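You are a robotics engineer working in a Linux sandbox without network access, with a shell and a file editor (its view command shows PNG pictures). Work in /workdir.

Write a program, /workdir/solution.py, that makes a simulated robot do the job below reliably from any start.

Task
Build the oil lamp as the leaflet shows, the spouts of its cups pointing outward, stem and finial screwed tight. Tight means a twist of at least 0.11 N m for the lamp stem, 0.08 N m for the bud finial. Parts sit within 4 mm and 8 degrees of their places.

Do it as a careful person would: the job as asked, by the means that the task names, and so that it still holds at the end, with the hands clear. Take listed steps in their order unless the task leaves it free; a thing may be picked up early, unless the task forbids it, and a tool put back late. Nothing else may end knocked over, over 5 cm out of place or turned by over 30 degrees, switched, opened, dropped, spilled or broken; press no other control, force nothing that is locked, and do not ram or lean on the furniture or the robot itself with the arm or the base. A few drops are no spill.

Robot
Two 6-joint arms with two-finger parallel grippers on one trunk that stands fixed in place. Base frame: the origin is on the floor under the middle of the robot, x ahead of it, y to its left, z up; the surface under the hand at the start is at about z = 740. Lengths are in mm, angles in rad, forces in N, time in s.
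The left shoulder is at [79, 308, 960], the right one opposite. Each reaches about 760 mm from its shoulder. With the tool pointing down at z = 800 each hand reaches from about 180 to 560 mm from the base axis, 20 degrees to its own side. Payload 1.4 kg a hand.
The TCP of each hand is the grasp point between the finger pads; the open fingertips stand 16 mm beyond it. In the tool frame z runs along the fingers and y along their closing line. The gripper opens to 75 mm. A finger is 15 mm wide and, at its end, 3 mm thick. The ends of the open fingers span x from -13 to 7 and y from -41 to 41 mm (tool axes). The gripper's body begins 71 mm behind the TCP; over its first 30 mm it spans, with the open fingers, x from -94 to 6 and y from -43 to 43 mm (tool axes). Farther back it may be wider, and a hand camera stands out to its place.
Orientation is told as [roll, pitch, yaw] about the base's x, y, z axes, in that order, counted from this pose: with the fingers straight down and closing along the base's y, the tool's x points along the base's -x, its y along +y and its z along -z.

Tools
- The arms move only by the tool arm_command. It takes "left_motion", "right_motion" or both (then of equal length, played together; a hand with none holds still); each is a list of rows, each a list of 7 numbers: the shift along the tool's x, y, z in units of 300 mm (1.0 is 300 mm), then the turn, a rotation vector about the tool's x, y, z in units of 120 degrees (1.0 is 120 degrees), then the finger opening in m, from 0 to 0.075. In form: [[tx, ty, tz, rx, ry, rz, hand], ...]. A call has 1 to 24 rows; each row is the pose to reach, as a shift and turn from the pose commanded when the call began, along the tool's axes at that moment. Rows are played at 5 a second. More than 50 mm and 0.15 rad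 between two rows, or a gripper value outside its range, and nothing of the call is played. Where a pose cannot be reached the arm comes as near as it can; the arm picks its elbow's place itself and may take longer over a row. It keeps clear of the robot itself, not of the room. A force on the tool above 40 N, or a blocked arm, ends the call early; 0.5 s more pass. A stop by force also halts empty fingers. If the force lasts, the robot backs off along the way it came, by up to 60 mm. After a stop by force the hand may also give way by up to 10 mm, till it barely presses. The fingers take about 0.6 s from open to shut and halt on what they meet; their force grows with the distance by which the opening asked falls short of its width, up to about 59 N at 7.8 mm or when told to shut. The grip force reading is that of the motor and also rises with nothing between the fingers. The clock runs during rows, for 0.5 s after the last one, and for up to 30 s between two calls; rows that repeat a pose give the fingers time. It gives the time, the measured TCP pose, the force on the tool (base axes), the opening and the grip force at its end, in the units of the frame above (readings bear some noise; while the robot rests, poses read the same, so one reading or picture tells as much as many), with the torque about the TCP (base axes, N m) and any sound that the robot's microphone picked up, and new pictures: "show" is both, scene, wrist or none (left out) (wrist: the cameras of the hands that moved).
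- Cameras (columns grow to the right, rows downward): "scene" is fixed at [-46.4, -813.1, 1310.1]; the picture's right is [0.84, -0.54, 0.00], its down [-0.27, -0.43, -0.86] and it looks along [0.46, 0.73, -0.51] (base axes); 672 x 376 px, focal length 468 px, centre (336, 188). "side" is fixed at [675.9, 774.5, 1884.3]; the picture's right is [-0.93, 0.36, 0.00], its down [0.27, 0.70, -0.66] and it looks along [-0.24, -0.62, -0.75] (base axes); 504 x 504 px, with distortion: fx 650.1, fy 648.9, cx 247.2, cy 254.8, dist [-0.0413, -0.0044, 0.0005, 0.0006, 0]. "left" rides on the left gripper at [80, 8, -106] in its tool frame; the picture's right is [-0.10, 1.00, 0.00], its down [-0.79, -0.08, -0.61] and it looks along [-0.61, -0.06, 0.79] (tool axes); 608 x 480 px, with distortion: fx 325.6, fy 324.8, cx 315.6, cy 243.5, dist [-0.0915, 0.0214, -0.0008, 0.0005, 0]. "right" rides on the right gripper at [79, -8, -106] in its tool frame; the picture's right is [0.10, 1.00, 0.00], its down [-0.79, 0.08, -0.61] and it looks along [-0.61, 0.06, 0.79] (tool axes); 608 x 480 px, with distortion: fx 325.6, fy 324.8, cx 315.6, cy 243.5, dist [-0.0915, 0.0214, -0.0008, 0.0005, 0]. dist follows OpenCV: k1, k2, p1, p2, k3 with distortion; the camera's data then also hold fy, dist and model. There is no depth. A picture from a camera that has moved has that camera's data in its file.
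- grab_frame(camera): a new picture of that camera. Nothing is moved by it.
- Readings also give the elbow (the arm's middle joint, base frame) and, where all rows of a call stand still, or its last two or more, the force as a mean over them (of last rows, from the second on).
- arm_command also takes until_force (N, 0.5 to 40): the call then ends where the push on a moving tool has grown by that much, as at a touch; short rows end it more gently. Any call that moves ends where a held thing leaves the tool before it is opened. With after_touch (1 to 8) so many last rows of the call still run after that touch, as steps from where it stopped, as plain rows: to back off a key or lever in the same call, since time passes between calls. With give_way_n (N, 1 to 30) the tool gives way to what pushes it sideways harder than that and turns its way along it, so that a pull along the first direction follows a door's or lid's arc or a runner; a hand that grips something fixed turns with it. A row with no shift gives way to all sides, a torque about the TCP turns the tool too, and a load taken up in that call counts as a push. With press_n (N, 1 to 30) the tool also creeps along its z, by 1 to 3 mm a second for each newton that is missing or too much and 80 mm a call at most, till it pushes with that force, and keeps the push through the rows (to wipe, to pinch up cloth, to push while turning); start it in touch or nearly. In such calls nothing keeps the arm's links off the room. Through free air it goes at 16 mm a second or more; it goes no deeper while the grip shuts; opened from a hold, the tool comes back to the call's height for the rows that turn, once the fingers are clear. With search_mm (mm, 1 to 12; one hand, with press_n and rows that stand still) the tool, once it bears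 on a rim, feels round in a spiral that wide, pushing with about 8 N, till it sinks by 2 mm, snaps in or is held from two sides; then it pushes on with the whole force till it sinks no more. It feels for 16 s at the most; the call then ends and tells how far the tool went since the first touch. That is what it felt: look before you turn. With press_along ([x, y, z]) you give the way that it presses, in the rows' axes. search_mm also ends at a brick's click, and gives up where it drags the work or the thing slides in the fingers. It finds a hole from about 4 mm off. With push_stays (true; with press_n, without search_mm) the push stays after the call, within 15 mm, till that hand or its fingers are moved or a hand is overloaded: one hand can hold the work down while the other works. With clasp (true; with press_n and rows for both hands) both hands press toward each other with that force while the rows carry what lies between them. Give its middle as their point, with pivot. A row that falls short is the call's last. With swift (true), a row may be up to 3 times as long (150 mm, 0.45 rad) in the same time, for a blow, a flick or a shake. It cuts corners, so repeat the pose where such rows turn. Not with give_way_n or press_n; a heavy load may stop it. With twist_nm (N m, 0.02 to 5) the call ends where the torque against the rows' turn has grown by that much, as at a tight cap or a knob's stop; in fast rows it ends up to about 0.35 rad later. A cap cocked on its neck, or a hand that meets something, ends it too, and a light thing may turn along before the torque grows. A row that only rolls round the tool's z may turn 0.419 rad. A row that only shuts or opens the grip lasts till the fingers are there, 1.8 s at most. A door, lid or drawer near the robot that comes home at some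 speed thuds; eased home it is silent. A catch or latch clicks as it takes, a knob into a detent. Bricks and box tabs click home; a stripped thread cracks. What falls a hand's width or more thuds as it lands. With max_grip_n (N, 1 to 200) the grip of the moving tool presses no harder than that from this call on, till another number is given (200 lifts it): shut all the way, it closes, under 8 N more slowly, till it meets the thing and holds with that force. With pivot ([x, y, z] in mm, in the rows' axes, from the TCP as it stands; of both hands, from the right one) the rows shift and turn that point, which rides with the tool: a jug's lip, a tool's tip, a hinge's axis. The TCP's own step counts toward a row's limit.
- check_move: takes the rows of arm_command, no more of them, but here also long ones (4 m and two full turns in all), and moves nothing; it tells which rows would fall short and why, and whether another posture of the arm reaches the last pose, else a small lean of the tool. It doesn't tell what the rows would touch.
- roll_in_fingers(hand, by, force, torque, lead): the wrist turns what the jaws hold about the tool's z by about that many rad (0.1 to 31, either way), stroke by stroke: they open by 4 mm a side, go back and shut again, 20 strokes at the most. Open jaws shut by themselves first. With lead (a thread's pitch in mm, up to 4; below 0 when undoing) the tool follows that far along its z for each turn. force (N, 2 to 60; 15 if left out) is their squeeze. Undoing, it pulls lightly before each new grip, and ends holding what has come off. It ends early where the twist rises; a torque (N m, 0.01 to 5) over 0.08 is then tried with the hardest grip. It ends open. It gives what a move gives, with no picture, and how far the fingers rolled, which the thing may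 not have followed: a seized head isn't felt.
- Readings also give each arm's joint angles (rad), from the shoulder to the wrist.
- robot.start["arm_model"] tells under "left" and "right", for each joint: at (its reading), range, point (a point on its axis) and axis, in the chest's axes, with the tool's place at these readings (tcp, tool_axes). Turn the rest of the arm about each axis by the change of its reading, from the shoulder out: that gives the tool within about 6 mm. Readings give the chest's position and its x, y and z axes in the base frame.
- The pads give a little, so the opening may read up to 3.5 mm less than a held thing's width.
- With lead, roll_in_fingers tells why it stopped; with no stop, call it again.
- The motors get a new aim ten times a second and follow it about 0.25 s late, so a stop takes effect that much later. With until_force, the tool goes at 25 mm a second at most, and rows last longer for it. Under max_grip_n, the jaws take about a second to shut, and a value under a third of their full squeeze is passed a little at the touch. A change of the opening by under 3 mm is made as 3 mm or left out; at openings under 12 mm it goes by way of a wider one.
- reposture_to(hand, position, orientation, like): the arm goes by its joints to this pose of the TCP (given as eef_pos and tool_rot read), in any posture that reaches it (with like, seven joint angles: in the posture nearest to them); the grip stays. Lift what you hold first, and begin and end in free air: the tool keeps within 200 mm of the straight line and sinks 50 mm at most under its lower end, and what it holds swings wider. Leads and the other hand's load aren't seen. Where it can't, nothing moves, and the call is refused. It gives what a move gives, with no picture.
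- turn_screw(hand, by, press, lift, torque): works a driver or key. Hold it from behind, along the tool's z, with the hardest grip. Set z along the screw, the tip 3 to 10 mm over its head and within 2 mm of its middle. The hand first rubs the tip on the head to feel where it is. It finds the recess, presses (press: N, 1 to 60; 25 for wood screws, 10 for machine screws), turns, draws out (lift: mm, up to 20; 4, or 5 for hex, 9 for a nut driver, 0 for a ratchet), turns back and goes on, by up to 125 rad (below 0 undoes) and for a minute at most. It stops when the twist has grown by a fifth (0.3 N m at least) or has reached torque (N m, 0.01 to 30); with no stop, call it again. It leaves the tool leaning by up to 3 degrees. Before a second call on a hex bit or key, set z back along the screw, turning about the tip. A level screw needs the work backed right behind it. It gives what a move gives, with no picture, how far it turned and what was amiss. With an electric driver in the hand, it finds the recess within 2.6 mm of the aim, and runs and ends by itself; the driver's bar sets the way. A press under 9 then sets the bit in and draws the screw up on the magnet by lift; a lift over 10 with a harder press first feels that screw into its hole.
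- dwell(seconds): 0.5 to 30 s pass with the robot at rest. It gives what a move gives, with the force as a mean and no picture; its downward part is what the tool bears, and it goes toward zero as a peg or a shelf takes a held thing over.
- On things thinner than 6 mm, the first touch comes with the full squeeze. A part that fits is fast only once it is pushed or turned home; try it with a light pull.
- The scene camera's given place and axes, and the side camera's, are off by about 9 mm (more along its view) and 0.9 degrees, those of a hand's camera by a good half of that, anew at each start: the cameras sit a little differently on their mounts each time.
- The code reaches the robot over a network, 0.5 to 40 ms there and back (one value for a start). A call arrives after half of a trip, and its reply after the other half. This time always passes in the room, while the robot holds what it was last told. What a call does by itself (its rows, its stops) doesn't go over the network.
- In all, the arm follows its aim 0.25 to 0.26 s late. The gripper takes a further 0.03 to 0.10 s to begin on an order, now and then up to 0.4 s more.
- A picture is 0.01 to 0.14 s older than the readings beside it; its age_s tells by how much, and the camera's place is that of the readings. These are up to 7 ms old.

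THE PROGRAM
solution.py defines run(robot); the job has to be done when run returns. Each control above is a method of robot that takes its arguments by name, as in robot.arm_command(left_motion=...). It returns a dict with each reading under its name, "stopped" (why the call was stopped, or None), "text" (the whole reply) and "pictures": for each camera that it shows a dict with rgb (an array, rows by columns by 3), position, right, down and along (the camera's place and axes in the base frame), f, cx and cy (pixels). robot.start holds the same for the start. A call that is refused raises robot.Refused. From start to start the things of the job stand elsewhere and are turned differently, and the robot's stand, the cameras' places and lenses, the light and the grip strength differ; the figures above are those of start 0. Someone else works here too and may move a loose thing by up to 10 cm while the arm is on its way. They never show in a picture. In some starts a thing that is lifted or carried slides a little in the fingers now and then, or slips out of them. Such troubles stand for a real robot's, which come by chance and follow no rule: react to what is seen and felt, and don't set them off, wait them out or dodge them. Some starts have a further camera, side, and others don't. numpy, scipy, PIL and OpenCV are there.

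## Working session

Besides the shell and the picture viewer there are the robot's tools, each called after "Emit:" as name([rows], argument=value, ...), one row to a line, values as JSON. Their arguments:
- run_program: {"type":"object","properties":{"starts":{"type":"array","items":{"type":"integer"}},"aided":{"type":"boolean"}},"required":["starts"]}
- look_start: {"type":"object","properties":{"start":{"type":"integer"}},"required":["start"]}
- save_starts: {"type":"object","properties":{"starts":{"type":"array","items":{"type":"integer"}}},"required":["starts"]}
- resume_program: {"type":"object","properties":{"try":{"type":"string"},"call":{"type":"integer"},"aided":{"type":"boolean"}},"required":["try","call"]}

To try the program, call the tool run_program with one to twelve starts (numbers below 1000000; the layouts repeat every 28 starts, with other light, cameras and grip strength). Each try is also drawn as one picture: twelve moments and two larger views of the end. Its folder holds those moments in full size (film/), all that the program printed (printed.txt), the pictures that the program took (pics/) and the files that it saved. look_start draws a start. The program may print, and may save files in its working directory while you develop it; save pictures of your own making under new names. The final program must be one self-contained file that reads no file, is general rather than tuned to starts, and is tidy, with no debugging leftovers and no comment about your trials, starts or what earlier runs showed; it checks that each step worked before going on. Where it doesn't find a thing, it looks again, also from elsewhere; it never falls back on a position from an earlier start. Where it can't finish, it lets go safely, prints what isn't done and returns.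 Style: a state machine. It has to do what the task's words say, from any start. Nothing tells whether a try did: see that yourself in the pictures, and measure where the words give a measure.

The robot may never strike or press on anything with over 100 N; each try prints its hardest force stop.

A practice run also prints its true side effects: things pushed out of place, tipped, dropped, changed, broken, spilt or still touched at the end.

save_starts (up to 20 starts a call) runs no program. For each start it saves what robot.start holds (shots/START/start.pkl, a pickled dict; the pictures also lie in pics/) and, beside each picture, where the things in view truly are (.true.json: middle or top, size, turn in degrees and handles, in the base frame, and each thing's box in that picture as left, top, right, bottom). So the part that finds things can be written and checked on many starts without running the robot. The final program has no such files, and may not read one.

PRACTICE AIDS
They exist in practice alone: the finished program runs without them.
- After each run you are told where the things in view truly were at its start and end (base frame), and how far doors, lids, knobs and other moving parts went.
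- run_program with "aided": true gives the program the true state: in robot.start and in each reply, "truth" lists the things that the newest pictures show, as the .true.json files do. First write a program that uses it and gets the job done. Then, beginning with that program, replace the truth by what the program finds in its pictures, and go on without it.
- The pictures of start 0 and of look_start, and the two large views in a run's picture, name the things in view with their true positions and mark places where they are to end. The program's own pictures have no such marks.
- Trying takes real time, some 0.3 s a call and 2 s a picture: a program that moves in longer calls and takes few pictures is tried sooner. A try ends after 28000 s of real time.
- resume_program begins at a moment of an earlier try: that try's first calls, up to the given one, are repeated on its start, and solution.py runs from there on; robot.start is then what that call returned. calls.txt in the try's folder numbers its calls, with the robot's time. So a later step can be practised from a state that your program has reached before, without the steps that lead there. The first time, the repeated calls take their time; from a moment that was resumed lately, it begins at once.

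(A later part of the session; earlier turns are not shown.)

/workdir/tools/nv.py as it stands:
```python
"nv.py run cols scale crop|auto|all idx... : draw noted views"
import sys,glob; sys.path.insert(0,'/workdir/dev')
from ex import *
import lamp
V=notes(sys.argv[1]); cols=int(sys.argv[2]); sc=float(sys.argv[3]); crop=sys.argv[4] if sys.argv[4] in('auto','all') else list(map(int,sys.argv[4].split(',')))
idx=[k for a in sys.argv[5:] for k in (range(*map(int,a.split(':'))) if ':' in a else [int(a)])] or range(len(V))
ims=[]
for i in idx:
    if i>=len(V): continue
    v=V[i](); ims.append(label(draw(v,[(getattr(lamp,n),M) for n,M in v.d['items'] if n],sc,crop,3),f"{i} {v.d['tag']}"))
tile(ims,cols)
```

```bash
cd /workdir && cat tools/ins.py | head -40; python tools/ins.py 048_start168 | head -120 | cut -c1-200
```

```text
"ins.py run : the sight after each press, with line-up counts"
import sys,glob,re
f=(glob.glob(f'/workdir/runs/{sys.argv[1]}*')+glob.glob(f'/workdir/mock/{sys.argv[1]}'))[0]+'/out.txt'
L=[re.sub(r'\s+',' ',l.strip()).replace('[ ','[') for l in open(f)]; n=0; last=''
for i,l in enumerate(L):
    if ' seat ' in l or re.match(r'(?!\d+s )',l) or ' fitted#' in l and 'STATE' in L[min(i+1,len(L)-1)]: print(l[:150])
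    elif ' miss ' in l: n+=1; last=l.split('miss')[1]
    elif ' sight#' in l and not any(' miss ' in x for x in L[i+1:i+2]): print('     ',n,last,'->',l.split(' ',1)[1][:120]); n=0
    elif ' held#' in l:
        v=list(map(float,re.findall(r'-?\d+\.\d*',l.split('[',1)[1])))
        if max(map(abs,v[:3]))>1 or max(map(abs,v[3:]))>2: print('   ',l[:110])
    38s held#49 0.42 0.42 224 [-0.57 0.22 -1.15][-0.03 -0.74 0.26]
    50s held#63 0.60 0.59 195 [-0.61 0.12 1.68][-0.32 -0.26 -0.15]
    55s held#72 0.49 0.49 137 [-1.54 0.37 1.83][1.39 -0.58 -0.36]
55s seat arm right 0 0.08 0.00 14.61
    55s held#77 0.44 0.44 94 [1.55 -0.55 -0.79][-1.35 -2.76 0.95]
      2  [-0.06 -0.18] 0.07 11.65 -> sight#78 0.65 0.38 [4.06 -0.15 6.87][1.7 -3.53 -1.06] [-0.5, -1.4, 6.4]
      0  [-0.06 -0.18] 0.07 11.65 -> sight#79 0.65 0.41 [4.28 0.25 6.48][0.62 -1.93 -0.46] [-2.5, -2.6, 7.2]
      0  [-0.06 -0.18] 0.07 11.65 -> sight#80 0.66 0.40 [4.29 0.27 6.22][0.66 -2.08 -0.38] [-0.7, -2.6, 11.6]
      2  [0.32 -0.23] 0.20 7.69 -> sight#83 0.66 0.39 [1.54 0.31 11.89][0.06 -0.73 0.15] [0.8, -0.5, 10.8]
      0  [0.32 -0.23] 0.20 7.69 -> sight#84 0.65 0.36 [6.06 0.25 7.03][0.2 -1.29 -0.1 ] [-1.3, -0.9, 9.3]
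    57s held#88 0.36 0.35 99 [-1.01 0.09 -1. ][0.25 -2.18 0.15]
      3  [-0.06 0.18] 0.30 7.84 -> sight#89 0.66 0.33 [4.14 1.59 12.98][0.01 -2.49 -0.03] [1.3, -0.1, 11.0]
      3  [-0.13 -0.39] -0.15 6.98 -> sight#93 0.65 0.32 [2.84 1.73 14.49][0.31 -0.2 -0.02] [1.2, 0.0, 12.8]
      4  [-0.31 -0.39] -0.02 6.66 -> sight#98 0.65 0.33 [6.06 0.13 11.17][-0. -2.67 -0.33] [0.8, -0.7, 9.9]
      3  [-0.16 -0.24] 0.07 8.59 -> sight#102 0.65 0.28 [1.5 1.66 17.54][0.54 -0.24 0.31] [1.9, 0.5, 14.0]
      5  [0.06 0.27] -0.03 7.18 -> sight#108 0.64 0.31 [4.13 0.07 13.67][0.38 -1.14 -0.65] [3.7, 0.0, 11.8]
mount: the arm does not go into its seat
60s seat arm right 0 1.18 0.00 7.71
    60s held#111 0.38 0.38 139 [0.56 0.19 -1.78][0.24 16.94 -1.54]
      3  [0.16 0.24] -0.26 14.75 -> sight#116 0.64 0.39 [1.24 0.51 19.81][-0.61 0.94 0.66] [-4.1, -1.7, 17.8]
      3  [-0.02 -0.22] 0.08 6.81 -> sight#120 0.63 0.41 [-0.34 -0.22 10.04][-0.38 -0.54 -0.04] [-2.6, 0.2, 13.0]
      0  [-0.02 -0.22] 0.08 6.81 -> sight#121 0.63 0.38 [-0.71 -0.18 8.62][-0.21 -0.53 -0.01] [-5.3, -0.9, 17.3]
mount: the arm has slipped out of the fingers
the arm has fallen
72s seat arm right 0 3.00 0.00 5.35
      5  [0.96 -1.94] -0.19 10.90 -> sight#152 0.66 0.53 [2.26 3.98 25.86][0.77 -2.14 0.2 ] [-4.0, 0.0, 19.9]
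      5  [-0.64 -0.34] 0.02 11.51 -> sight#158 0.66 0.51 [3.58 2.63 25.92][0.71 -2.14 0.09] [-2.3, -0.1, 19.2]
      2  [-0.02 -0.48] -0.16 12.27 -> sight#161 0.66 0.52 [2.81 2.74 26.02][0.63 -2.4 0.11] [-4.6, -0.3, 17.1]
      5  [-0.05 -0.7 ] 0.17 11.58 -> sight#167 0.67 0.50 [4.33 2.77 25.99][0.64 -2.69 0.22] [-2.9, 0.6, 20.3]
      3  [-0.32 -0.15] -0.23 12.62 -> sight#171 0.67 0.52 [1.42 1.9 25.92][0.61 -1.02 -0.15] [-1.1, -0.2, 20.4]
      5  [0.71 -0.96] 0.07 11.04 -> sight#177 0.68 0.52 [2.45 4.63 25.94][1.05 -1.92 0.15] [-3.8, -0.6, 21.4]
      5  [-0.5 0.32] -0.26 11.22 -> sight#183 0.66 0.53 [3.02 0.28 26.05][0.29 -2.03 0.37] [-3.2, -0.6, 19.0]
mount: the arm does not go into its seat
77s seat arm right 0 2.97 0.00 3.67
    78s held#186 0.52 0.53 140 [-1.45 -0.01 1.48][-0.44 6.49 -0.02]
      5  [0.26 -1.53] -0.40 11.79 -> sight#193 0.66 0.46 [3.42 4.28 24. ][0.5 0.35 1.05] [-2.1, 0.9, 19.9]
      5  [0.02 -0.79] -0.52 9.38 -> sight#199 0.65 0.46 [2.81 2.73 23.86][0.28 -1.26 0.57] [-1.9, 1.2, 20.2]
      5  [0.35 -0.92] -0.25 8.87 -> sight#205 0.66 0.48 [2.21 2.6 23.72][-0.26 -1.67 0.72] [-2.3, 0.6, 20.9]
      5  [0.59 -0.92] -0.23 8.78 -> sight#211 0.66 0.48 [3.34 2.64 23.65][-0.78 -2.27 0.96] [-3.9, 2.3, 20.3]
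      5  [-0.37 -0.73] -0.21 8.79 -> sight#217 0.67 0.47 [1.54 2.42 23.66][-0.11 -1.23 0.71] [-1.4, 1.1, 19.9]
      5  [-0.52 -0.58] -0.28 8.66 -> sight#223 0.66 0.46 [3.04 3.66 23.6 ][0.04 -1.66 0.6 ] [-2.4, 1.0, 20.0]
      5  [0.3 -1.28] -0.38 8.60 -> sight#229 0.66 0.49 [2.08 1.78 23.55][-1.05 -1.65 1.22] [-3.1, 2.8, 18.4]
mount: the arm does not go into its seat
83s seat arm right 4 2.16 0.00 11.44
    84s held#232 0.53 0.55 126 [-0.69 -0.08 1.02][-0.16 -0.23 0.11]
pick: something keeps the fingers from the arm
    86s held#241 0.52 0.54 123 [-0.84 0.07 1.02][-0.18 0.19 -0.21]
86s seat arm left 4 0.32 0.00 20.32
      5  [0.73 -0.44] 0.06 14.66 -> sight#249 0.65 0.61 [1.45 -0.25 16.54][0.33 -0.91 0.1 ] [3.8, -4.6, 7.1]
      5  [-1.18 2.43] 0.26 16.51 -> sight#255 0.62 0.58 [0.23 -0.16 0.18][-0.36 -0.09 0.05] [3.6, -4.2, 0.0]
89s fitted#257 arm 4 0.64 144 [-0.01 0.09 -0.11][-0.19 1.09 -0.12]
    92s held#264 0.58 0.58 114 [-3.89 -0.09 4.31][-0.79 -0.39 0.04]
92s seat arm left 0 0.19 0.00 24.61
mount: stopped in row 7 (left hand): the held thing left the tool; the commanded pose is now the measured one
the arm has fallen
94s fitted#267 arm 4 0.58 161 [0.15 0.14 0.08][-0.02 1.45 -0.08]
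    96s held#276 0.50 0.54 119 [-1.8 0.17 0.95][-0.16 0.42 -0.18]
96s seat arm left 0 0.22 0.00 25.87
    96s held#277 0.53 0.55 120 [-0.7 -0.3 1.08][-0.57 -0.12 0.07]
      5  [-0.61 0.76] -0.18 11.22 -> sight#284 0.60 0.58 [1.83 -2.84 24.34][-1.19 -1.56 -0.45] [-0.8, -2.4, 11.2]
      2  [-0.29 0.37] -0.09 17.52 -> sight#287 0.59 0.58 [1.57 -2.4 24.26][-1.01 -1.31 -0.17] [-0.3, -1.6, 12.4]
      3  [-0.04 0.04] 0.26 14.51 -> sight#291 0.60 0.56 [1.1 -2.08 24.18][-0.69 -1.69 -0.23] [0.0, -2.8, 12.3]
      2  [-0.24 0.03] -0.03 12.15 -> sight#294 0.59 0.55 [2.59 -2.58 24.36][-1.09 -1.54 -0.04] [-1.7, -2.2, 11.6]
      2  [-0.22 0.1 ] 0.19 12.23 -> sight#297 0.59 0.56 [0.55 -2.03 24.14][-0.99 -1.27 -0.1 ] [-0.1, -2.1, 11.4]
      5  [-0.6 0.68] 0.02 11.75 -> sight#303 0.58 0.54 [1.99 -1.5 24.25][-0.75 -1.36 -0.14] [-1.4, -1.8, 11.4]
      5  [-0.64 1.02] 0.17 11.79 -> sight#309 0.60 0.55 [1.62 -4.62 24.16][-0.85 -1.99 -0.22] [-0.4, -1.9, 11.8]
mount: the arm does not go into its seat
101s fitted#312 arm 4 0.58 128 [0.05 0.03 -0.03][0.15 1.25 -0.04]
101s seat arm left 0 0.18 0.00 25.70
      5  [-0.11 1.54] 0.06 10.25 -> sight#320 0.59 0.57 [1.63 -2.85 24.31][-1.13 -1.57 -0.26] [-1.2, -2.0, 11.4]
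      5  [-1.09 1.18] 0.17 10.54 -> sight#326 0.58 0.54 [2.58 -4.07 24.39][-1.67 -1.73 -0.22] [-0.8, -1.2, 13.8]
      2  [-0.1 0.16] -0.17 9.28 -> sight#329 0.59 0.55 [1.58 -2.18 24.23][-1.32 -1.33 -0.27] [-3.5, 0.8, 12.4]
      5  [-0.26 0.55] 0.10 10.06 -> sight#335 0.58 0.55 [2.89 -2.68 24.26][-1.12 -2.22 -0.1 ] [-4.5, 2.2, 10.3]
      5  [-0.99 1.45] 0.27 9.78 -> sight#341 0.59 0.57 [1.29 -2.77 24.08][-1.26 -1.43 -0.62] [-2.0, -1.7, 13.5]
      2  [0.15 0.44] 0.38 9.21 -> sight#344 0.58 0.53 [1.4 -1.47 24.09][-1.15 -1.57 -0.19] [-5.4, 4.6, 11.6]
      5  [-0.08 0.57] 0.31 9.68 -> sight#350 0.59 0.55 [2.05 -4.3 24.11][-1.5 -1.62 -0.24] [-2.4, -1.3, 13.4]
mount: the arm does not go into its seat
108s fitted#353 arm 4 0.58 126 [0.07 0.03 0.06][0.16 1.47 -0.02]
108s seat arm left 0 0.19 0.00 25.70
109s seat arm left 0 2.14 0.00 25.27
      3  [0.13 -0.45] -0.28 9.96 -> sight#365 0.58 0.57 [0.88 -1.67 22.76][-0.86 -1.71 0.3 ] [0.0, -2.1, 12.2]
      5  [-0.87 0.76] -0.13 7.96 -> sight#371 0.59 0.57 [2.33 -2.53 23.01][-1.3 -1.53 -0.13] [-0.8, -1.4, 13.5]
      2  [-0.4 0.26] -0.33 7.96 -> sight#374 0.59 0.56 [1.62 -2.03 22.99][-1.27 -1.27 -0.37] [-1.6, 0.4, 11.0]
      5  [-0.2 0.37] -0.12 8.09 -> sight#380 0.59 0.61 [2.64 -2.14 23.04][-1.38 -1.58 0.12] [-1.7, 0.8, 11.7]
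      5  [-0.83 0.98] 0.04 7.75 -> sight#386 0.58 0.58 [0.62 -2.59 22.8 ][-0.66 -1.57 -0.2 ] [-0.4, -1.7, 13.5]
      2  [-0.34 0.26] 0.00 7.87 -> sight#389 0.58 0.50 [1.6 -1.03 22.99][-1.62 -1.17 0.02] [-1.8, -0.8, 12.4]
      2  [0.05 0.21] -0.25 7.80 -> sight#392 0.59 0.59 [0.8 -3.54 22.79][-0.4 -1.95 -0.69] [-0.5, 0.5, 12.8]
mount: the arm does not go into its seat
115s fitted#395 arm 4 0.62 108 [-0.07 0.32 0.02][-0.01 1.63 -0.01]
115s seat arm left 0 2.21 0.00 25.70
      4  [0.39 0.15] -0.20 8.01 -> sight#402 0.57 0.59 [0.84 -2.3 22.94][-0.82 -1.35 -0.26] [-2.0, 0.2, 11.0]
      3  [0.34 -0.05] 0.10 7.84 -> sight#406 0.57 0.57 [1.07 -1.66 22.95][-1.06 -1.42 -0.2 ] [-2.8, -0.9, 13.5]
      5  [-0.58 0.43] 0.26 7.98 -> sight#412 0.56 0.62 [2.11 -2.19 23. ][-0.99 -1.47 -0.17] [-1.8, -0.9, 13.4]
      3  [0.29 -0.11] 0.07 8.09 -> sight#416 0.56 0.60 [2.33 -1.92 23.03][-0.94 -1.57 -0.06] [-1.2, -0.4, 15.9]
      5  [-0.58 0.47] 0.04 7.91 -> sight#422 0.59 0.57 [0.41 -1.74 22.91][-1.1 -0.98 -0.4 ] [-2.2, -0.7, 14.2]
      3  [-0.22 -0.19] -0.28 8.02 -> sight#426 0.57 0.54 [1.55 -0.48 23.02][-0.22 -1.3 -0.61] [-1.0, -0.8, 14.0]
      2  [-0.12 -0.03] -0.26 8.22 -> sight#429 0.57 0.61 [1.57 -3.27 23.13][-1.12 -1.11 -0.1 ] [-1.8, -0.6, 12.8]
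mount: the arm does not go into its seat
121s fitted#432 arm 4 0.58 127 [-0.01 0.13 0.04][0.11 1.26 0.1 ]
121s seat arm left 0 2.34 0.00 26.18
    121s held#433 0.56 0.56 125 [-0.11 0.1 0.04][-0.04 2.21 0.25]
pick: the arm is not where it was
124s fitted#440 arm 4 0.58 162 [0.14 0.19 0.09][0.04 1.39 0.06]
pick: the arm is not where it was
128s fitted#447 arm 4 0.58 163 [0.19 0.08 0.06][0.03 1.45 0.19]
pick: the fingers missed the arm
Not done: 4 x arm not fitted; 1 x collar not fitted; 1 x stem not fitted; 5 x cup not fitted; 1 x dish not fitted; 1 x finial not fitted
REAL 1497.242558479309 RSS 322
```

```bash
cd /workdir && ls runs/048_start168 | head; grep -n "" runs/048_start168/out.txt | sed -n 1,140p | cut -c1-190
```

```text
calls.txt
film
film.png
moves.pkl
notes.pkl
out.txt
pics
printed.txt
solution.py
1:1s STATE survey
2:1s     moving [-0.57 0.4  0.26][-0.04 -0.08 0.18]
3:1s fingers right 0.80 [ 3.42 0.3 10.45][-0.14 -0.03 -0.31]
4:1s lamp?#0 0.57 369
5:2s fingers right 0.74 [ 3.51 0.32 10.29][-0.17 -0.07 -0.31]
6:2s base#1 right 0.62 462 [ 0.06 -3.23 -0.73][ 0.35 0.05 -0.26]
7:3s fingers right 0.79 [ 3.64 0.26 10.35][-0.17 -0.12 -0.31]
8:3s base#2 right 0.70 444 [ 1.37 2.22 -0.06][0.66 0.1 0.06]
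9:4s base#3 right 0.69 464 [0.07 2.73 0.57][0.36 0.12 0.45]
10:5s base#4 right 0.73 375 [ 1.01 -1.3 -0.05][ 0.25 0.23 -0.26]
11:6s     moving [-0.06 0.38 -0.07][-0.15 -0.15 0.18]
12:6s base#5 right 0.70 463 [-0.06 0.47 0.51][ 0.43 0.25 -0.15]
13:6s base#6 right 0.68 457 [0.41 0.64 0.29][ 0.26 -0.12 -0.09]
14:7s base#7 right 0.71 443 [-0.69 1.11 0.03][ 0.11 -0.09 0.12]
15:7s errors right [-0.0, 0.32, 0.29, -0.46, 0.64, -0.58] [ 3.38 0.56 10.34][-0.04 0.02 -0.3 ] [-0.01  0.02  0.24  0.01] [ 0.   -0.    0.58] [375.25 -99.69  -0.56]
16:8s fingers left 0.75 [-2.28 -2.34 -0.86][-0.07 -0.18 0.18]
17:8s base#8 left 0.67 454 [ 9.16 -0.52 1.23][ 0.96 -2.56 0.25]
18:10s     moving [-0.29 -0.37 -0.27][ 0.29 -0.16 0.4 ]
19:10s fingers left 0.66 [-2.33 -2.  -1.03][ 0.07 -0.17 0.13]
20:11s base#9 left 0.70 473 [-0.9  0.03 1.49][ 0.21 0.  -0.22]
21:12s     moving [-0.13 -0.37 -0.41][ 0.11 -0.21 -0.02]
22:12s fingers left 0.73 [-2.43 -2.09 -1.02][ 0.05 -0.13 0.11]
23:13s base#10 left 0.76 381 [ 2.19 2.32 -2.23][-0.12 0.12 0.46]
24:14s     moving [ 0.44 0.18 -0.21][ 0.01 0.01 -0.32]
25:14s base#11 left 0.72 374 [ 0.4 -0.37 -0.8 ][-0.1 -0.02 0.02]
26:15s     moving [-0.21 0.54 -0.19][-0.1 -0.19 -0.22]
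27:15s base#12 left 0.71 459 [ 0.22 1.14 -0.18][0.27 0.02 0.16]
28:16s     moving [ 0.42 -0.24 0.09][ 0.18 -0.05 0.21]
29:16s base#13 left 0.73 372 [-1.01 -1.8  0.31][-0.26 -0.12 -0.14]
30:17s     moving [-1.18 0.08 -1.26][ 0.17 -0.25 0.2 ]
31:17s base#14 left 0.73 451 [-1.4 -1.04 -0.72][-0.03 0.14 -0.32]
32:18s errors left [-0.41, 0.24, 0.48, -0.0, -2.85, -0.14] [-2.63 -1.89 -1.09][ 0.16 -0.05 0.14] [ 0.02 -0.03 -0.12 -0.03] [ 0.43 -0.16  0.61] [374.45 -99.54  -0.65]
33:19s board [364.45 -99.43 749. ][ 0.  0.  -0.65] [ 581.57 -105.01 740. ][ 0.14 24.  -0.64]
34:19s board [364.45 -99.43 749. ][ 0.  0.  -0.65] [ 581.64 -105.72 740. ][ 0.14 24.  -0.64]
35:19s rack#15 0.66 [-0.46 1.87 -0.2 ][-0.5 -0.57 0.29]
36:20s rack#16 0.63 [-0.69 1.95 -0.02][-0.51 -0.65 0.25]
37:20s rack#17 0.62 [-0.73 1.88 0.17][-0.6 -0.46 0.19]
38:20s rack#18 0.58 [-1.48 1.89 0.84][-0.15 -0.44 0.17]
39:20s rack#19 0.31 [-0.96 1.34 0.19][ 0.4 -0.5  0.59]
40:20s part#20 collar 0.74 [301.5  125.68 756.62] 0.15 -179.98 1801.47
41:21s retilt#21 arm 0.23 0.29 [409.91 235.78 773.1 ] 2.39 -171.86
42:21s part#22 arm 0.29 [409.91 235.78 773.1 ] 2.39 0.39 530.16
43:21s explored#23 left 167.51 4898.80 103 [1, 0, 1, 5, 1, 1]
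44:21s     moving [-0.02 -0.6 -0.24][ 0.3 -0.11 0.07]
45:21s board [364.45 -99.43 749. ][ 0.  0.  -0.65] [ 581.64 -105.72 740. ][ 0.14 24.  -0.64]
46:22s part#24 cup 0.76 [234.57 -77.14 764.14] 1.17 -35.22 1723.81
47:22s part#25 cup 0.71 [ 263.7  -205.49  763.45] 0.40 173.70 1552.47
48:22s explored#26 left 1301.97 4180.70 108 [1, 0, 1, 3, 1, 1]
49:23s board [364.45 -99.43 749. ][ 0.  0.  -0.65] [ 581.5 -105.7 740. ][ 0.14 24.  -0.64]
50:23s part#27 dish 0.56 [ 449.53 -437.41  760.17] 0.42 179.86 4361.04
51:23s retilt#28 finial 0.28 0.38 [ 338.59 -486.33  752.54] 120.22 -111.33
52:23s part#29 finial 0.38 [ 338.59 -486.33  752.54] 120.22 54.11 709.84
53:25s retilt#30 cup 0.51 0.46 [ 538.86 -298.37  754.84] 65.12 60.01
54:25s part#31 cup 0.51 [ 535.41 -293.44  752.4 ] 61.48 126.93 842.11
55:25s explored#32 right 498.54 2228.50 68 [1, 0, 1, 2, 0, 1]
56:26s board [364.45 -99.43 749. ][ 0.  0.  -0.65] [ 581.49 -105.66 740. ][ 0.14 24.  -0.64]
57:26s part#33 cup 0.70 [ 283.09 -331.17  763.75] 0.64 -45.51 1740.25
58:27s part#34 cup 0.69 [ 387.96 -330.89  762.64] 0.59 112.00 1546.19
59:27s explored#35 right 667.72 1135.63 37 [1, 0, 1, 0, 0, 1]
60:27s     moving [ 0.21 -0.52 0.16][ 0.07 -0.  0.37]
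61:28s board [364.45 -99.43 749. ][ 0.  0.  -0.65] [ 581.5 -105.62 740. ][ 0.14 24.  -0.64]
62:31s retilt#36 stem 0.53 0.52 [ 520.42 -114.99  756.31] 81.71 176.82
63:31s part#37 stem 0.53 [ 519.69 -114.61  757.94] 81.16 107.45 1327.18
64:31s explored#38 right 200.88 962.93 16 [1, 0, 0, 0, 0, 1]
65:31s     moving [ 0.25 -0.1  0.27][ 0.02 0.02 -0.3 ]
66:32s board [364.45 -99.43 749. ][ 0.  0.  -0.65] [ 581.49 -105.61 740. ][ 0.14 24.  -0.64]
67:32s retilt#39 finial 0.51 0.54 [ 344.09 -476.04  759.19] 68.39 63.62
68:32s part#40 finial 0.51 [ 345.88 -475.97  755.48] 70.40 44.66 720.08
69:32s explored#41 right 190.90 871.03 17 [1, 0, 0, 0, 0, 0]
70:33s board [364.45 -99.43 749. ][ 0.  0.  -0.65] [ 581.49 -105.61 740. ][ 0.14 24.  -0.64]
71:33s rack#42 0.62 [0.2 2.37 2.02][ 1.23 -0.3  0.39]
72:33s explored#43 right 123.59 476.40 13 [0, 0, 0, 0, 0, 0]
73:33s site [374.45 -99.54 749.  ] [374.45 -99.54 749.  ] 1.68 1.68
74:33s STATE choose
75:33s STATE clear
76:35s clear stem [ 519.69 -114.61  757.94] 0.75 inf 4.79
77:35s STATE pick
78:35s examine#44 stem 0.52 [-1.52 2.9 -1.61][-0.2  0.33 -0.3 ]
79:35s retilt#45 stem 0.52 0.52 [ 521.07 -118.    757.75] 81.57 176.69
80:38s retilt#46 stem 0.52 0.52 [ 521.02 -117.99  757.83] 81.55 176.72
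81:38s anew#47 stem 0.52 [ 520.94 -118.01  757.99] 81.44
82:38s refind#48 stem 0.51 218 [-0.47 0.62 0.85][ 0.29 -0.07 -0.03]
83:38s at grasp [-2.89 1.29 0.05][-0.3 -0.5  0.23] [0.9, -0.3, 0.5]
84:38s grip 22.00
85:38s held#49 0.42 0.42 224 [-0.57 0.22 -1.15][-0.03 -0.74 0.26]
86:38s STATE lay_down
87:40s set down stem right [ 349.74 -386.44  762.58] 92.70 2.22 51
88:40s     moving [-0.43 -0.92 0.28][ 0.19 -0.17 -0.01]
89:40s held#50 0.45 0.45 222 [ 0.07 -0.1  0.27][-0.21 0.42 0.14]
90:40s down [-0.01 -0.41 1.71][ 0.3 -0.56 -0.27] [-1.7, 0.5, 9.5]
91:40s examine#51 stem 0.58 [-3.16 4.68 0.35][1.25 0.67 0. ]
92:40s STATE choose
93:40s STATE clear
94:43s clear finial [ 345.88 -475.97  755.48] 0.46 0.46 2.71
95:43s STATE pick
96:43s examine#52 finial 0.45 [-2.87 1.99 2.65][-0.28 -0.83 -0.02]
97:43s retilt#53 finial 0.45 0.46 [ 344.45 -473.55  759.75] 68.94 64.26
98:45s retilt#54 finial 0.45 0.44 [ 344.46 -473.57  759.8 ] 68.60 64.29
99:45s anew#55 finial 0.45 [ 344.6  -473.53  760.45] 65.71
100:45s     moving [-0.89 -0.03 0.01][-0.08 -0.14 -0.05]
101:45s refind#56 finial 0.51 126 [-1.22 -0.2 -1.44][-0.17 -0.37 0.07]
102:45s at grasp [-0.24 0.23 1.29][ 0.17 -0.17 0.11] [0.3, 0.3, 1.4]
103:45s grip 21.00
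104:45s     moving [-0.95 -0.16 -0.26][-0.06 -0.13 -0.02]
105:45s held#57 0.58 0.58 133 [0.66 0.07 0.3 ][-0.04 -0.26 -0.05]
106:45s STATE lay_down
107:47s set down finial right [ 471.84 -330.66  749.  ] 0.00 0.32 56
108:47s     moving [-0.13 0.58 0.25][-0.01 -0.33 0.22]
109:47s held#58 0.67 0.67 135 [-0.14 -0.09 0.17][ 0.27 -0.33 -0.2 ]
110:47s down [ 1.47 -1.35 0.15][-0.15 -0.25 -0.41] [-4.4, 1.2, 5.9]
111:47s examine#59 finial 0.60 [-1.7  1.4  0.07][ 0.48 -0.39 -0.65]
112:47s STATE choose
113:47s STATE clear
114:49s clear cup [234.57 -77.14 764.14] 0.09 inf 2.11
115:49s STATE pick
116:49s     moving [ 0.64 -0.31 -0.24][ 0.06 -0.26 -0.07]
117:49s examine#60 cup 0.59 [-4.61 -4.01 -0.75][ 0.49 1.3 -0.38]
118:49s     moving [-0.01 -0.43 -0.46][ 0.17 -0.23 0.05]
119:49s refind#61 cup 0.57 187 [-0.31 0.05 0.3 ][-0.11 0.1 -0.42]
120:49s at grasp [1.11 0.52 0.68][-0.17 0.55 0.09] [0.7, -1.2, 1.7]
121:49s grip 39.90
122:49s     moving [ 0.43 -0.35 -0.29][ 0.14 -0.23 0.06]
123:49s held#62 0.57 0.57 198 [-0.27 0.06 -0.32][ 0.35 0.84 -0.15]
124:49s STATE lay_down
125:50s set down cup right [267.02 215.31 749.  ] 0.00 0.24 32
126:50s     moving [-0.97 -1.01 -0.12][ 0.14 -0.47 0. ]
127:50s held#63 0.60 0.59 195 [-0.61 0.12 1.68][-0.32 -0.26 -0.15]
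128:50s down [-4.68 4.9  5.43][1.05 1.06 0.02] [0.1, -2.2, 1.7]
129:50s     moving [ 0.44 -0.34 -0.5 ][ 0.04 -0.16 0.15]
130:50s examine#64 cup 0.63 [ 2.93 3.22 -1.14][-1.22 -0.29 0.48]
131:50s STATE choose
132:50s STATE clear
133:51s clear cup [ 263.7  -205.49  763.45] 0.00 4.13 2.08
134:51s STATE pick
135:53s examine#65 cup 0.74 [4.99 2.58 0.35][-0.29 -1.3 -0.88]
136:53s refind#66 cup 0.69 210 [ 0.78 -0.5 -0.11][-0.05 -0.41 0.09]
137:53s at grasp [ 1.17 -0.36 2.06][-0.07 0.23 0.15] [-0.9, 0.2, 1.0]
138:53s grip 40.90
139:53s held#67 0.64 0.64 250 [ 0.51 0.04 -0.25][-0.15 0.04 -0.51]
140:53s STATE lay_down
```

```bash
cd /workdir && sed -n 140,215p runs/048_start168/out.txt | cut -c1-190; python tools/nv.py 048_start168 3 1.0 0,0,608,400 72 77 78 80 84 120
```

```text
53s STATE lay_down
53s set down cup right [ 253.08 -391.39  749.  ] 0.00 0.29 29
54s held#68 0.61 0.61 255 [ 0.17 -0.  -0.33][-0.1 -0.  -0.08]
54s down [2.94 1.14 1.64][ 0.32 -0.91 -0.01] [-0.9, -1.4, 7.1]
54s examine#69 cup 0.74 [-1.02 1.83 0.3 ][-0.04 -0.46 -0.57]
54s STATE choose
54s STATE clear
54s STATE choose
54s STATE plan
54s plan arm [404.31 110.21 779.04] right True 0.00 0.81 0.00 0.24 0
54s STATE pick
55s examine#70 arm 0.65 [-0.85 -0.48 2.56][ 0.68 0.13 -0.35]
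55s refind#71 arm 0.59 162 [-0.34 -0.05 -0.56][0.1 0.39 0.14]
55s at grasp [-0.91 0.66 -3.17][-0.3 -0.18 0.23] [-0.7, -0.2, 1.8]
55s grip 7.00
55s held#72 0.49 0.49 137 [-1.54 0.37 1.83][ 1.39 -0.58 -0.36]
55s STATE mount
55s seat arm right 0 0.08 0.00 14.61
55s held#73 0.52 0.52 139 [-0.18 0.01 0.23][-0.08 0.03 0.21]
55s lamp#74 0.64 456 [0.49 0.7 0.25][ 0.02 -0.14 -0.04]
55s sight#75 0.65 0.53 [ 1.14 -1.58 26.66][ 0.02 -0.08 -0.13] [-0.1, 0.1, -0.3]
55s   miss [2.3  3.55] 0.13 11.27
55s     tap [-13.36  -9.37  -0.  ] [-17.98  -8.59   0.4 ] [19. 19. 19.]
55s     tap [ 4.62 -0.   -0.  ] [ 2.28 -0.27 -1.31] [19. 19. 19.]
55s     tap [ 2.34 -0.    0.  ] [0. 0. 0.] [20.5 19.  19. ]
55s     tap [ 2.34 -0.    0.  ] [ 4.88 -1.49 -0.68] [18.5 19.  19. ]
55s     tap [-2.54  0.    0.  ] [-5.98  0.   -0.57] [17. 19. 19.]
55s     tap [3.44 0.   0.  ] [-0.45  0.16  0.6 ] [20. 19. 19.]
55s     tap [3.89 0.   0.  ] [2.31 2.08 1.46] [20. 19. 19.]
55s     tap [ 1.58 -0.   -0.  ] [ 0.02 -0.09 -0.34] [21.5 19.  19. ]
55s     tap [ 1.56 -0.    0.  ] [ 1.72 -2.68 -0.8 ] [21.5 19.  19. ]
55s sight#76 0.66 0.53 [ 3.34 1.96 27.04][ 1.03 -0.43 -0.07] [-1.3, -0.1, -1.2]
55s   miss [-0.06 -0.18] 0.07 11.65
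55s held#77 0.44 0.44 94 [ 1.55 -0.55 -0.79][-1.35 -2.76 0.95]
55s sight#78 0.65 0.38 [ 4.06 -0.15 6.87][ 1.7 -3.53 -1.06] [-0.5, -1.4, 6.4]
56s sight#79 0.65 0.41 [4.28 0.25 6.48][ 0.62 -1.93 -0.46] [-2.5, -2.6, 7.2]
56s sight#80 0.66 0.40 [4.29 0.27 6.22][ 0.66 -2.08 -0.38] [-0.7, -2.6, 11.6]
56s sight#81 0.67 0.37 [-0.96 0.06 22.97][ 0.48 -0.1 -0.21] [1.3, 0.7, -0.7]
56s   miss [3.27 1.36] 0.21 7.57
56s     tap [-12.4    2.29  -0.  ] [-17.3    2.22  -0.38] [17. 19. 19.]
56s     tap [ 4.9  0.  -0. ] [10.92 -0.38 -0.02] [19.5 19.  19. ]
56s     tap [-6.02  0.   -0.  ] [-9.21 -1.   -1.71] [17. 19. 19.]
56s     tap [ 3.19  0.   -0.  ] [4.5 2.3 2.1] [19.5 19.  19. ]
56s     tap [-1.31 -0.   -0.  ] [-1.31 -1.92 -1.05] [17. 19. 19.]
56s sight#82 0.66 0.37 [ 1.79 1.57 23.08][ 0.83 -0.78 -0.2 ] [-1.4, -0.4, -1.8]
56s   miss [ 0.32 -0.23] 0.20 7.69
56s sight#83 0.66 0.39 [ 1.54 0.31 11.89][ 0.06 -0.73 0.15] [0.8, -0.5, 10.8]
56s sight#84 0.65 0.36 [6.06 0.25 7.03][ 0.2 -1.29 -0.1 ] [-1.3, -0.9, 9.3]
56s sight#85 0.65 0.39 [-1.12 -1.26 23.03][-0.31 0.15 -0.18] [0.3, -1.7, -0.7]
56s   miss [3.52 2.83] 0.18 7.63
56s     tap [-15.82  -3.26  -0.  ] [-20.86  -5.01  -2.3 ] [17. 19. 19.]
56s     tap [ 5.04  1.76 -0.  ] [6.6  2.93 0.94] [19.5 19.  19. ]
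56s     tap [-1.56 -0.   -0.  ] [-3.32 -0.66  0.12] [15. 19. 19.]
56s     tap [ 1.76 -0.   -0.  ] [3.18 0.76 0.42] [17.5 19.  19. ]
56s     tap [-1.42 -0.   -0.  ] [ 0.15 -0.02 -0.12] [16.5 19.  19. ]
56s     tap [-1.57 -0.   -0.  ] [ 0.03 -0.06 -0.34] [18. 19. 19.]
56s     tap [-1.6 -0.  -0. ] [-5.95  0.36  0.02] [16. 19. 19.]
56s     tap [ 4.35 -1.54 -0.  ] [ 6.33 -1.67 -1.51] [17.5 19.  19. ]
56s     tap [-1.98  0.    0.  ] [-2.98  0.17  1.75] [16. 19. 19.]
56s sight#86 0.66 0.36 [ 2.82 2.1 23.03][ 0.62 -0.38 -0.19] [0.6, -0.3, 0.2]
56s   miss [-0.64 -0.73] 0.19 7.63
56s     tap [ 3.28  1.52 -0.  ] [ 6.97  1.2  -2.06] [15.5 19.  19. ]
56s     tap [-3.69  0.   -0.  ] [-7.3   1.25  1.11] [14. 19. 19.]
56s     tap [ 3.61 -0.   -0.  ] [ 7.37 -0.61 -0.43] [13.5 19.  19. ]
56s     tap [-3.76 -0.   -0.  ] [-2.05  1.24  1.09] [14. 19. 19.]
56s     tap [-1.71 -1.57 -0.  ] [ 0.39 -2.86 -0.58] [15.5 17.  19. ]
56s     tap [-2.1  0.  -0. ] [-0.1  -0.27 -1.39] [17. 17. 19.]
56s     tap [-1.99  1.55 -0.  ] [-0.53  2.96  1.13] [18.5 17.  19. ]
56s     tap [-1.46 -0.   -0.  ] [-0.2  -0.02 -0.12] [20. 17. 19.]
56s sight#87 0.65 0.36 [ 2.31 1.35 23.24][ 0.43 -0.39 -0.3 ] [-0.7, -0.4, -0.8]
56s   miss [-0.06  0.18] 0.30 7.84
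57s held#88 0.36 0.35 99 [-1.01 0.09 -1. ][ 0.25 -2.18 0.15]
57s sight#89 0.66 0.33 [ 4.14 1.59 12.98][ 0.01 -2.49 -0.03] [1.3, -0.1, 11.0]
57s sight#90 0.65 0.31 [-2.45 1.42 22.46][-0.2  0.99 0.28] [0.0, -0.8, -0.7]
57s   miss [ 4.11 -1.12] -0.28 7.05
57s     tap [-10.71  14.98   0.  ] [-7.64 12.9   0.44] [20. 17. 19.]
```

View /workdir/tmp/a.png

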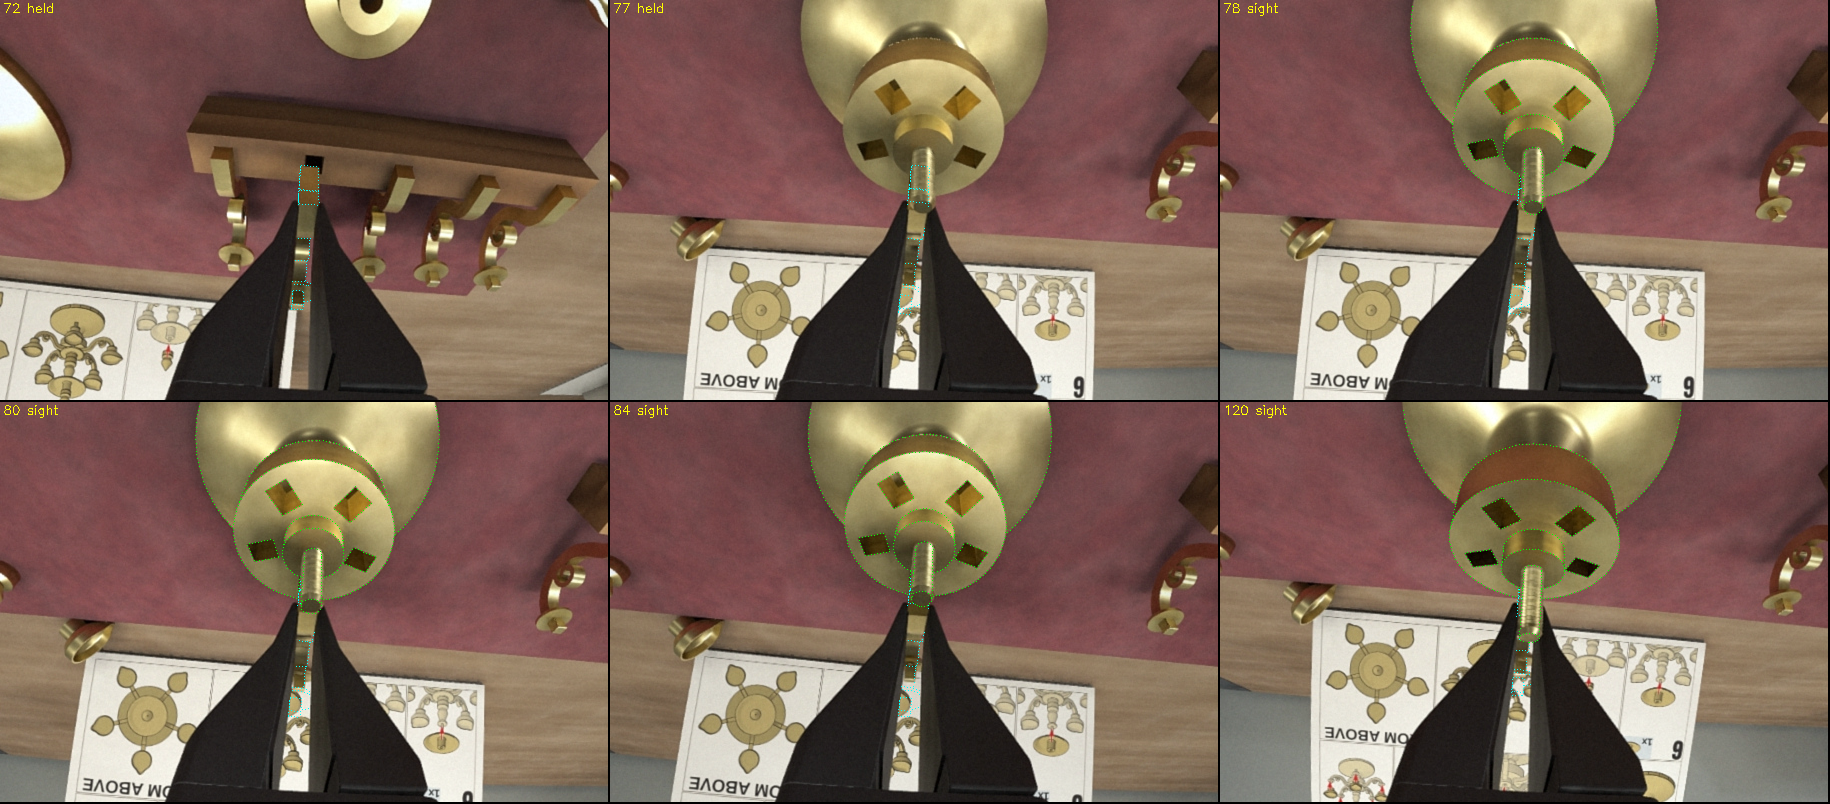

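```bash
cd /workdir && grep -n "" runs/048_start168/out.txt | grep -v " tap " | sed -n '/58s/,/72s seat/p' | cut -c1-170 | head -80; python tools/nv.py 048_start168 3 1.0 0,0,608,400 109 111 121 122 123 124
```

```text
236:58s sight#98 0.65 0.33 [ 6.06 0.13 11.17][-0.  -2.67 -0.33] [0.8, -0.7, 9.9]
237:58s sight#99 0.65 0.30 [-0.61 1.53 24.11][ 0.25 -1.06 0.02] [-1.4, 0.1, -0.6]
238:58s   miss [ 0.94 -0.57] -0.02 8.71
240:58s sight#100 0.66 0.32 [ 0.19 1.71 24.01][ 0.34 -1.12 0.02] [2.2, 0.4, -0.4]
241:58s   miss [ 0.11 -0.79] -0.02 8.61
244:58s sight#101 0.65 0.33 [ 0.43 1.27 23.98][ 0.16 -1.22 -0.07] [0.0, -0.9, -0.9]
245:58s   miss [-0.16 -0.24] 0.07 8.59
246:58s sight#102 0.65 0.28 [ 1.5  1.66 17.54][ 0.54 -0.24 0.31] [1.9, 0.5, 14.0]
247:58s sight#103 0.66 0.30 [ 2.54 -0.02 21.12][-0.05 -0.34 -0.01] [-1.7, -0.7, -0.1]
248:58s   miss [-2.85 -2.21] 0.01 5.72
258:58s sight#104 0.66 0.28 [ 2.43 -0.36 21.38][ 0.03 -0.52 -0.55] [0.5, -0.3, -0.9]
259:58s   miss [-2.7  -1.39] 0.55 5.98
269:58s sight#105 0.65 0.27 [ 2.41 -0.94 21.59][-0.23 -0.37 0.14] [0.2, -0.4, -1.4]
270:58s   miss [-2.58 -1.32] -0.14 6.18
276:58s sight#106 0.65 0.29 [ 0.94 -1.85 22.24][-0.38 0.03 -0.11] [0.5, 0.1, -0.1]
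277:58s   miss [-0.81 -0.08] 0.11 6.84
283:58s sight#107 0.65 0.29 [ 0.22 -2.25 22.59][-0.45 0.27 0.03] [2.3, 1.0, 0.6]
284:58s   miss [0.06 0.27] -0.03 7.18
285:59s sight#108 0.64 0.31 [ 4.13 0.07 13.67][ 0.38 -1.14 -0.65] [3.7, 0.0, 11.8]
286:mount: the arm does not go into its seat
287:59s STATE recover
288:59s     moving [-0.57 -0.34 0.35][-0.09 -0.2 -0.12]
289:59s lamp#109 0.71 369 [ 1.31 -0.53 1.54][ 0.18 0.  -0.02]
290:60s lamp#110 0.69 383 [ 0.48 -0.86 0.25][-0.09 -0.06 -0.12]
291:60s STATE mount
292:60s seat arm right 0 1.18 0.00 7.71
293:60s held#111 0.38 0.38 139 [ 0.56 0.19 -1.78][ 0.24 16.94 -1.54]
294:61s lamp#112 0.65 471 [ 0.66 -0.99 -0.63][-0.14 -0.09 -0.24]
295:61s sight#113 0.62 0.48 [-6.99 -5.74 27.64][-0.71 1.86 0.04] [-0.4, -1.1, -1.1]
296:61s   miss [11.8   8.42] -0.03 12.23
306:61s sight#114 0.64 0.42 [ 2.51 1.21 29.65][0.99 1.32 0.29] [0.8, -0.5, -0.1]
307:61s   miss [1.99 0.85] -0.30 14.26
317:61s     moving [ 1.65 -0.64 -0. ][0.08 0.26 0.1 ]
318:61s sight#115 0.64 0.45 [ 3.84 1.81 30.14][ 1.09 -0.44 0.26] [-0.5, -0.5, -1.0]
319:61s   miss [0.16 0.24] -0.26 14.75
320:61s sight#116 0.64 0.39 [ 1.24 0.51 19.81][-0.61 0.94 0.66] [-4.1, -1.7, 17.8]
321:61s sight#117 0.62 0.50 [-2.07 -0.54 21.2 ][-0.09 0.18 -0.43] [-0.1, 0.1, -0.8]
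322:61s   miss [3.66 2.21] 0.43 5.79
332:61s sight#118 0.61 0.45 [ 2.07 1.88 22.41][ 0.43 -0.58 -0.22] [1.5, 0.1, -0.8]
333:61s   miss [-0.73 -0.56] 0.22 7.02
336:61s sight#119 0.62 0.44 [ 1.38 1.44 22.2 ][ 0.21 -0.52 -0.08] [-0.4, 0.5, -0.9]
337:61s   miss [-0.02 -0.22] 0.08 6.81
338:61s sight#120 0.63 0.41 [-0.34 -0.22 10.04][-0.38 -0.54 -0.04] [-2.6, 0.2, 13.0]
339:62s sight#121 0.63 0.38 [-0.71 -0.18 8.62][-0.21 -0.53 -0.01] [-5.3, -0.9, 17.3]
340:mount: the arm has slipped out of the fingers
341:62s STATE recover
342:the arm has fallen
343:62s     moving [0.77 0.37 0.14][-0.14 0.02 -0.14]
344:62s lamp#122 0.69 373 [-0.11 -0.42 1.68][0.03 0.11 0.04]
345:63s lamp#123 0.67 379 [0.12 0.89 0.26][-0.01 -0.06 0.29]
346:63s STATE choose
347:63s STATE search
348:63s     moving [-0.77 -0.02 0.42][-0.04 -0.36 0.03]
349:63s explored#124 right 745.98 1636.11 18 [1, 0, 0, 0, 0, 0]
350:63s     moving [-0.43 -0.32 0.01][ 0.19 -0.24 0.08]
351:64s rack#125 0.13 [ 0.67 -17.41  8.51][ 1.94 27.14 0.44]
352:64s retilt#126 stem 0.25 0.22 [441.38 -84.46 765.95] 91.92 -179.88
353:64s part#127 stem 0.25 [441.06 -83.38 761.37] 92.30 -4.09 1172.86
354:64s explored#128 right 827.07 830.12 8 [1, 0, 0, 0, 0, 0]
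355:64s explored#129 right 204.60 478.72 10 [1, 0, 0, 0, 0, 0]
356:64s rack#130 0.17 [ -1.43 -14.17 12.04][-5.53 30.68 0.59]
357:67s retilt#131 stem 0.35 0.38 [421.84 -89.87 760.03] 121.10 170.91
358:67s part#132 stem 0.35 [421.47 -88.65 760.73] 119.35 -11.87 616.28
359:67s explored#133 right 130.55 344.48 6 [1, 0, 0, 0, 0, 0]
360:67s     moving [-0.63 0.65 0.47][-0.15 -0.26 0.41]
361:68s rack#134 0.04 [-1.37 2.  11.9 ][ 6.24 28.74 4.21]
362:68s explored#135 right 124.66 247.50 4 [1, 0, 0, 0, 0, 0]
363:68s rack#136 0.07 [-10.27 -0.43  5.7 ][ 2.26 20.85 4.97]
364:68s explored#137 right 76.03 328.35 15 [1, 0, 0, 0, 0, 0]
365:68s     moving [ 0.66 -1.13 0.51][0.17 0.02 0.11]
366:68s rack#138 0.00 [0. 0. 0.][0. 0. 0.]
367:71s retilt#139 arm 0.33 0.40 [446.2  -97.99 799.81] 35.90 161.97
368:71s part#140 arm 0.40 [446.2  -97.99 799.81] 35.90 -4.78 1163.21
369:71s explored#141 right 201.43 163.37 2 [0, 0, 0, 0, 0, 0]
370:71s STATE choose
371:71s STATE plan
372:71s plan arm [404.05  68.16 778.8 ] right True 0.00 0.92 0.00 0.24 0
373:71s STATE pick
374:71s examine#142 arm 0.57 [-1.3 -1.15 2.78][ 0.59 0.45 -0.12]
375:71s refind#143 arm 0.63 232 [0.04 1.04 0.29][ 0.19 0.11 -0.01]
```

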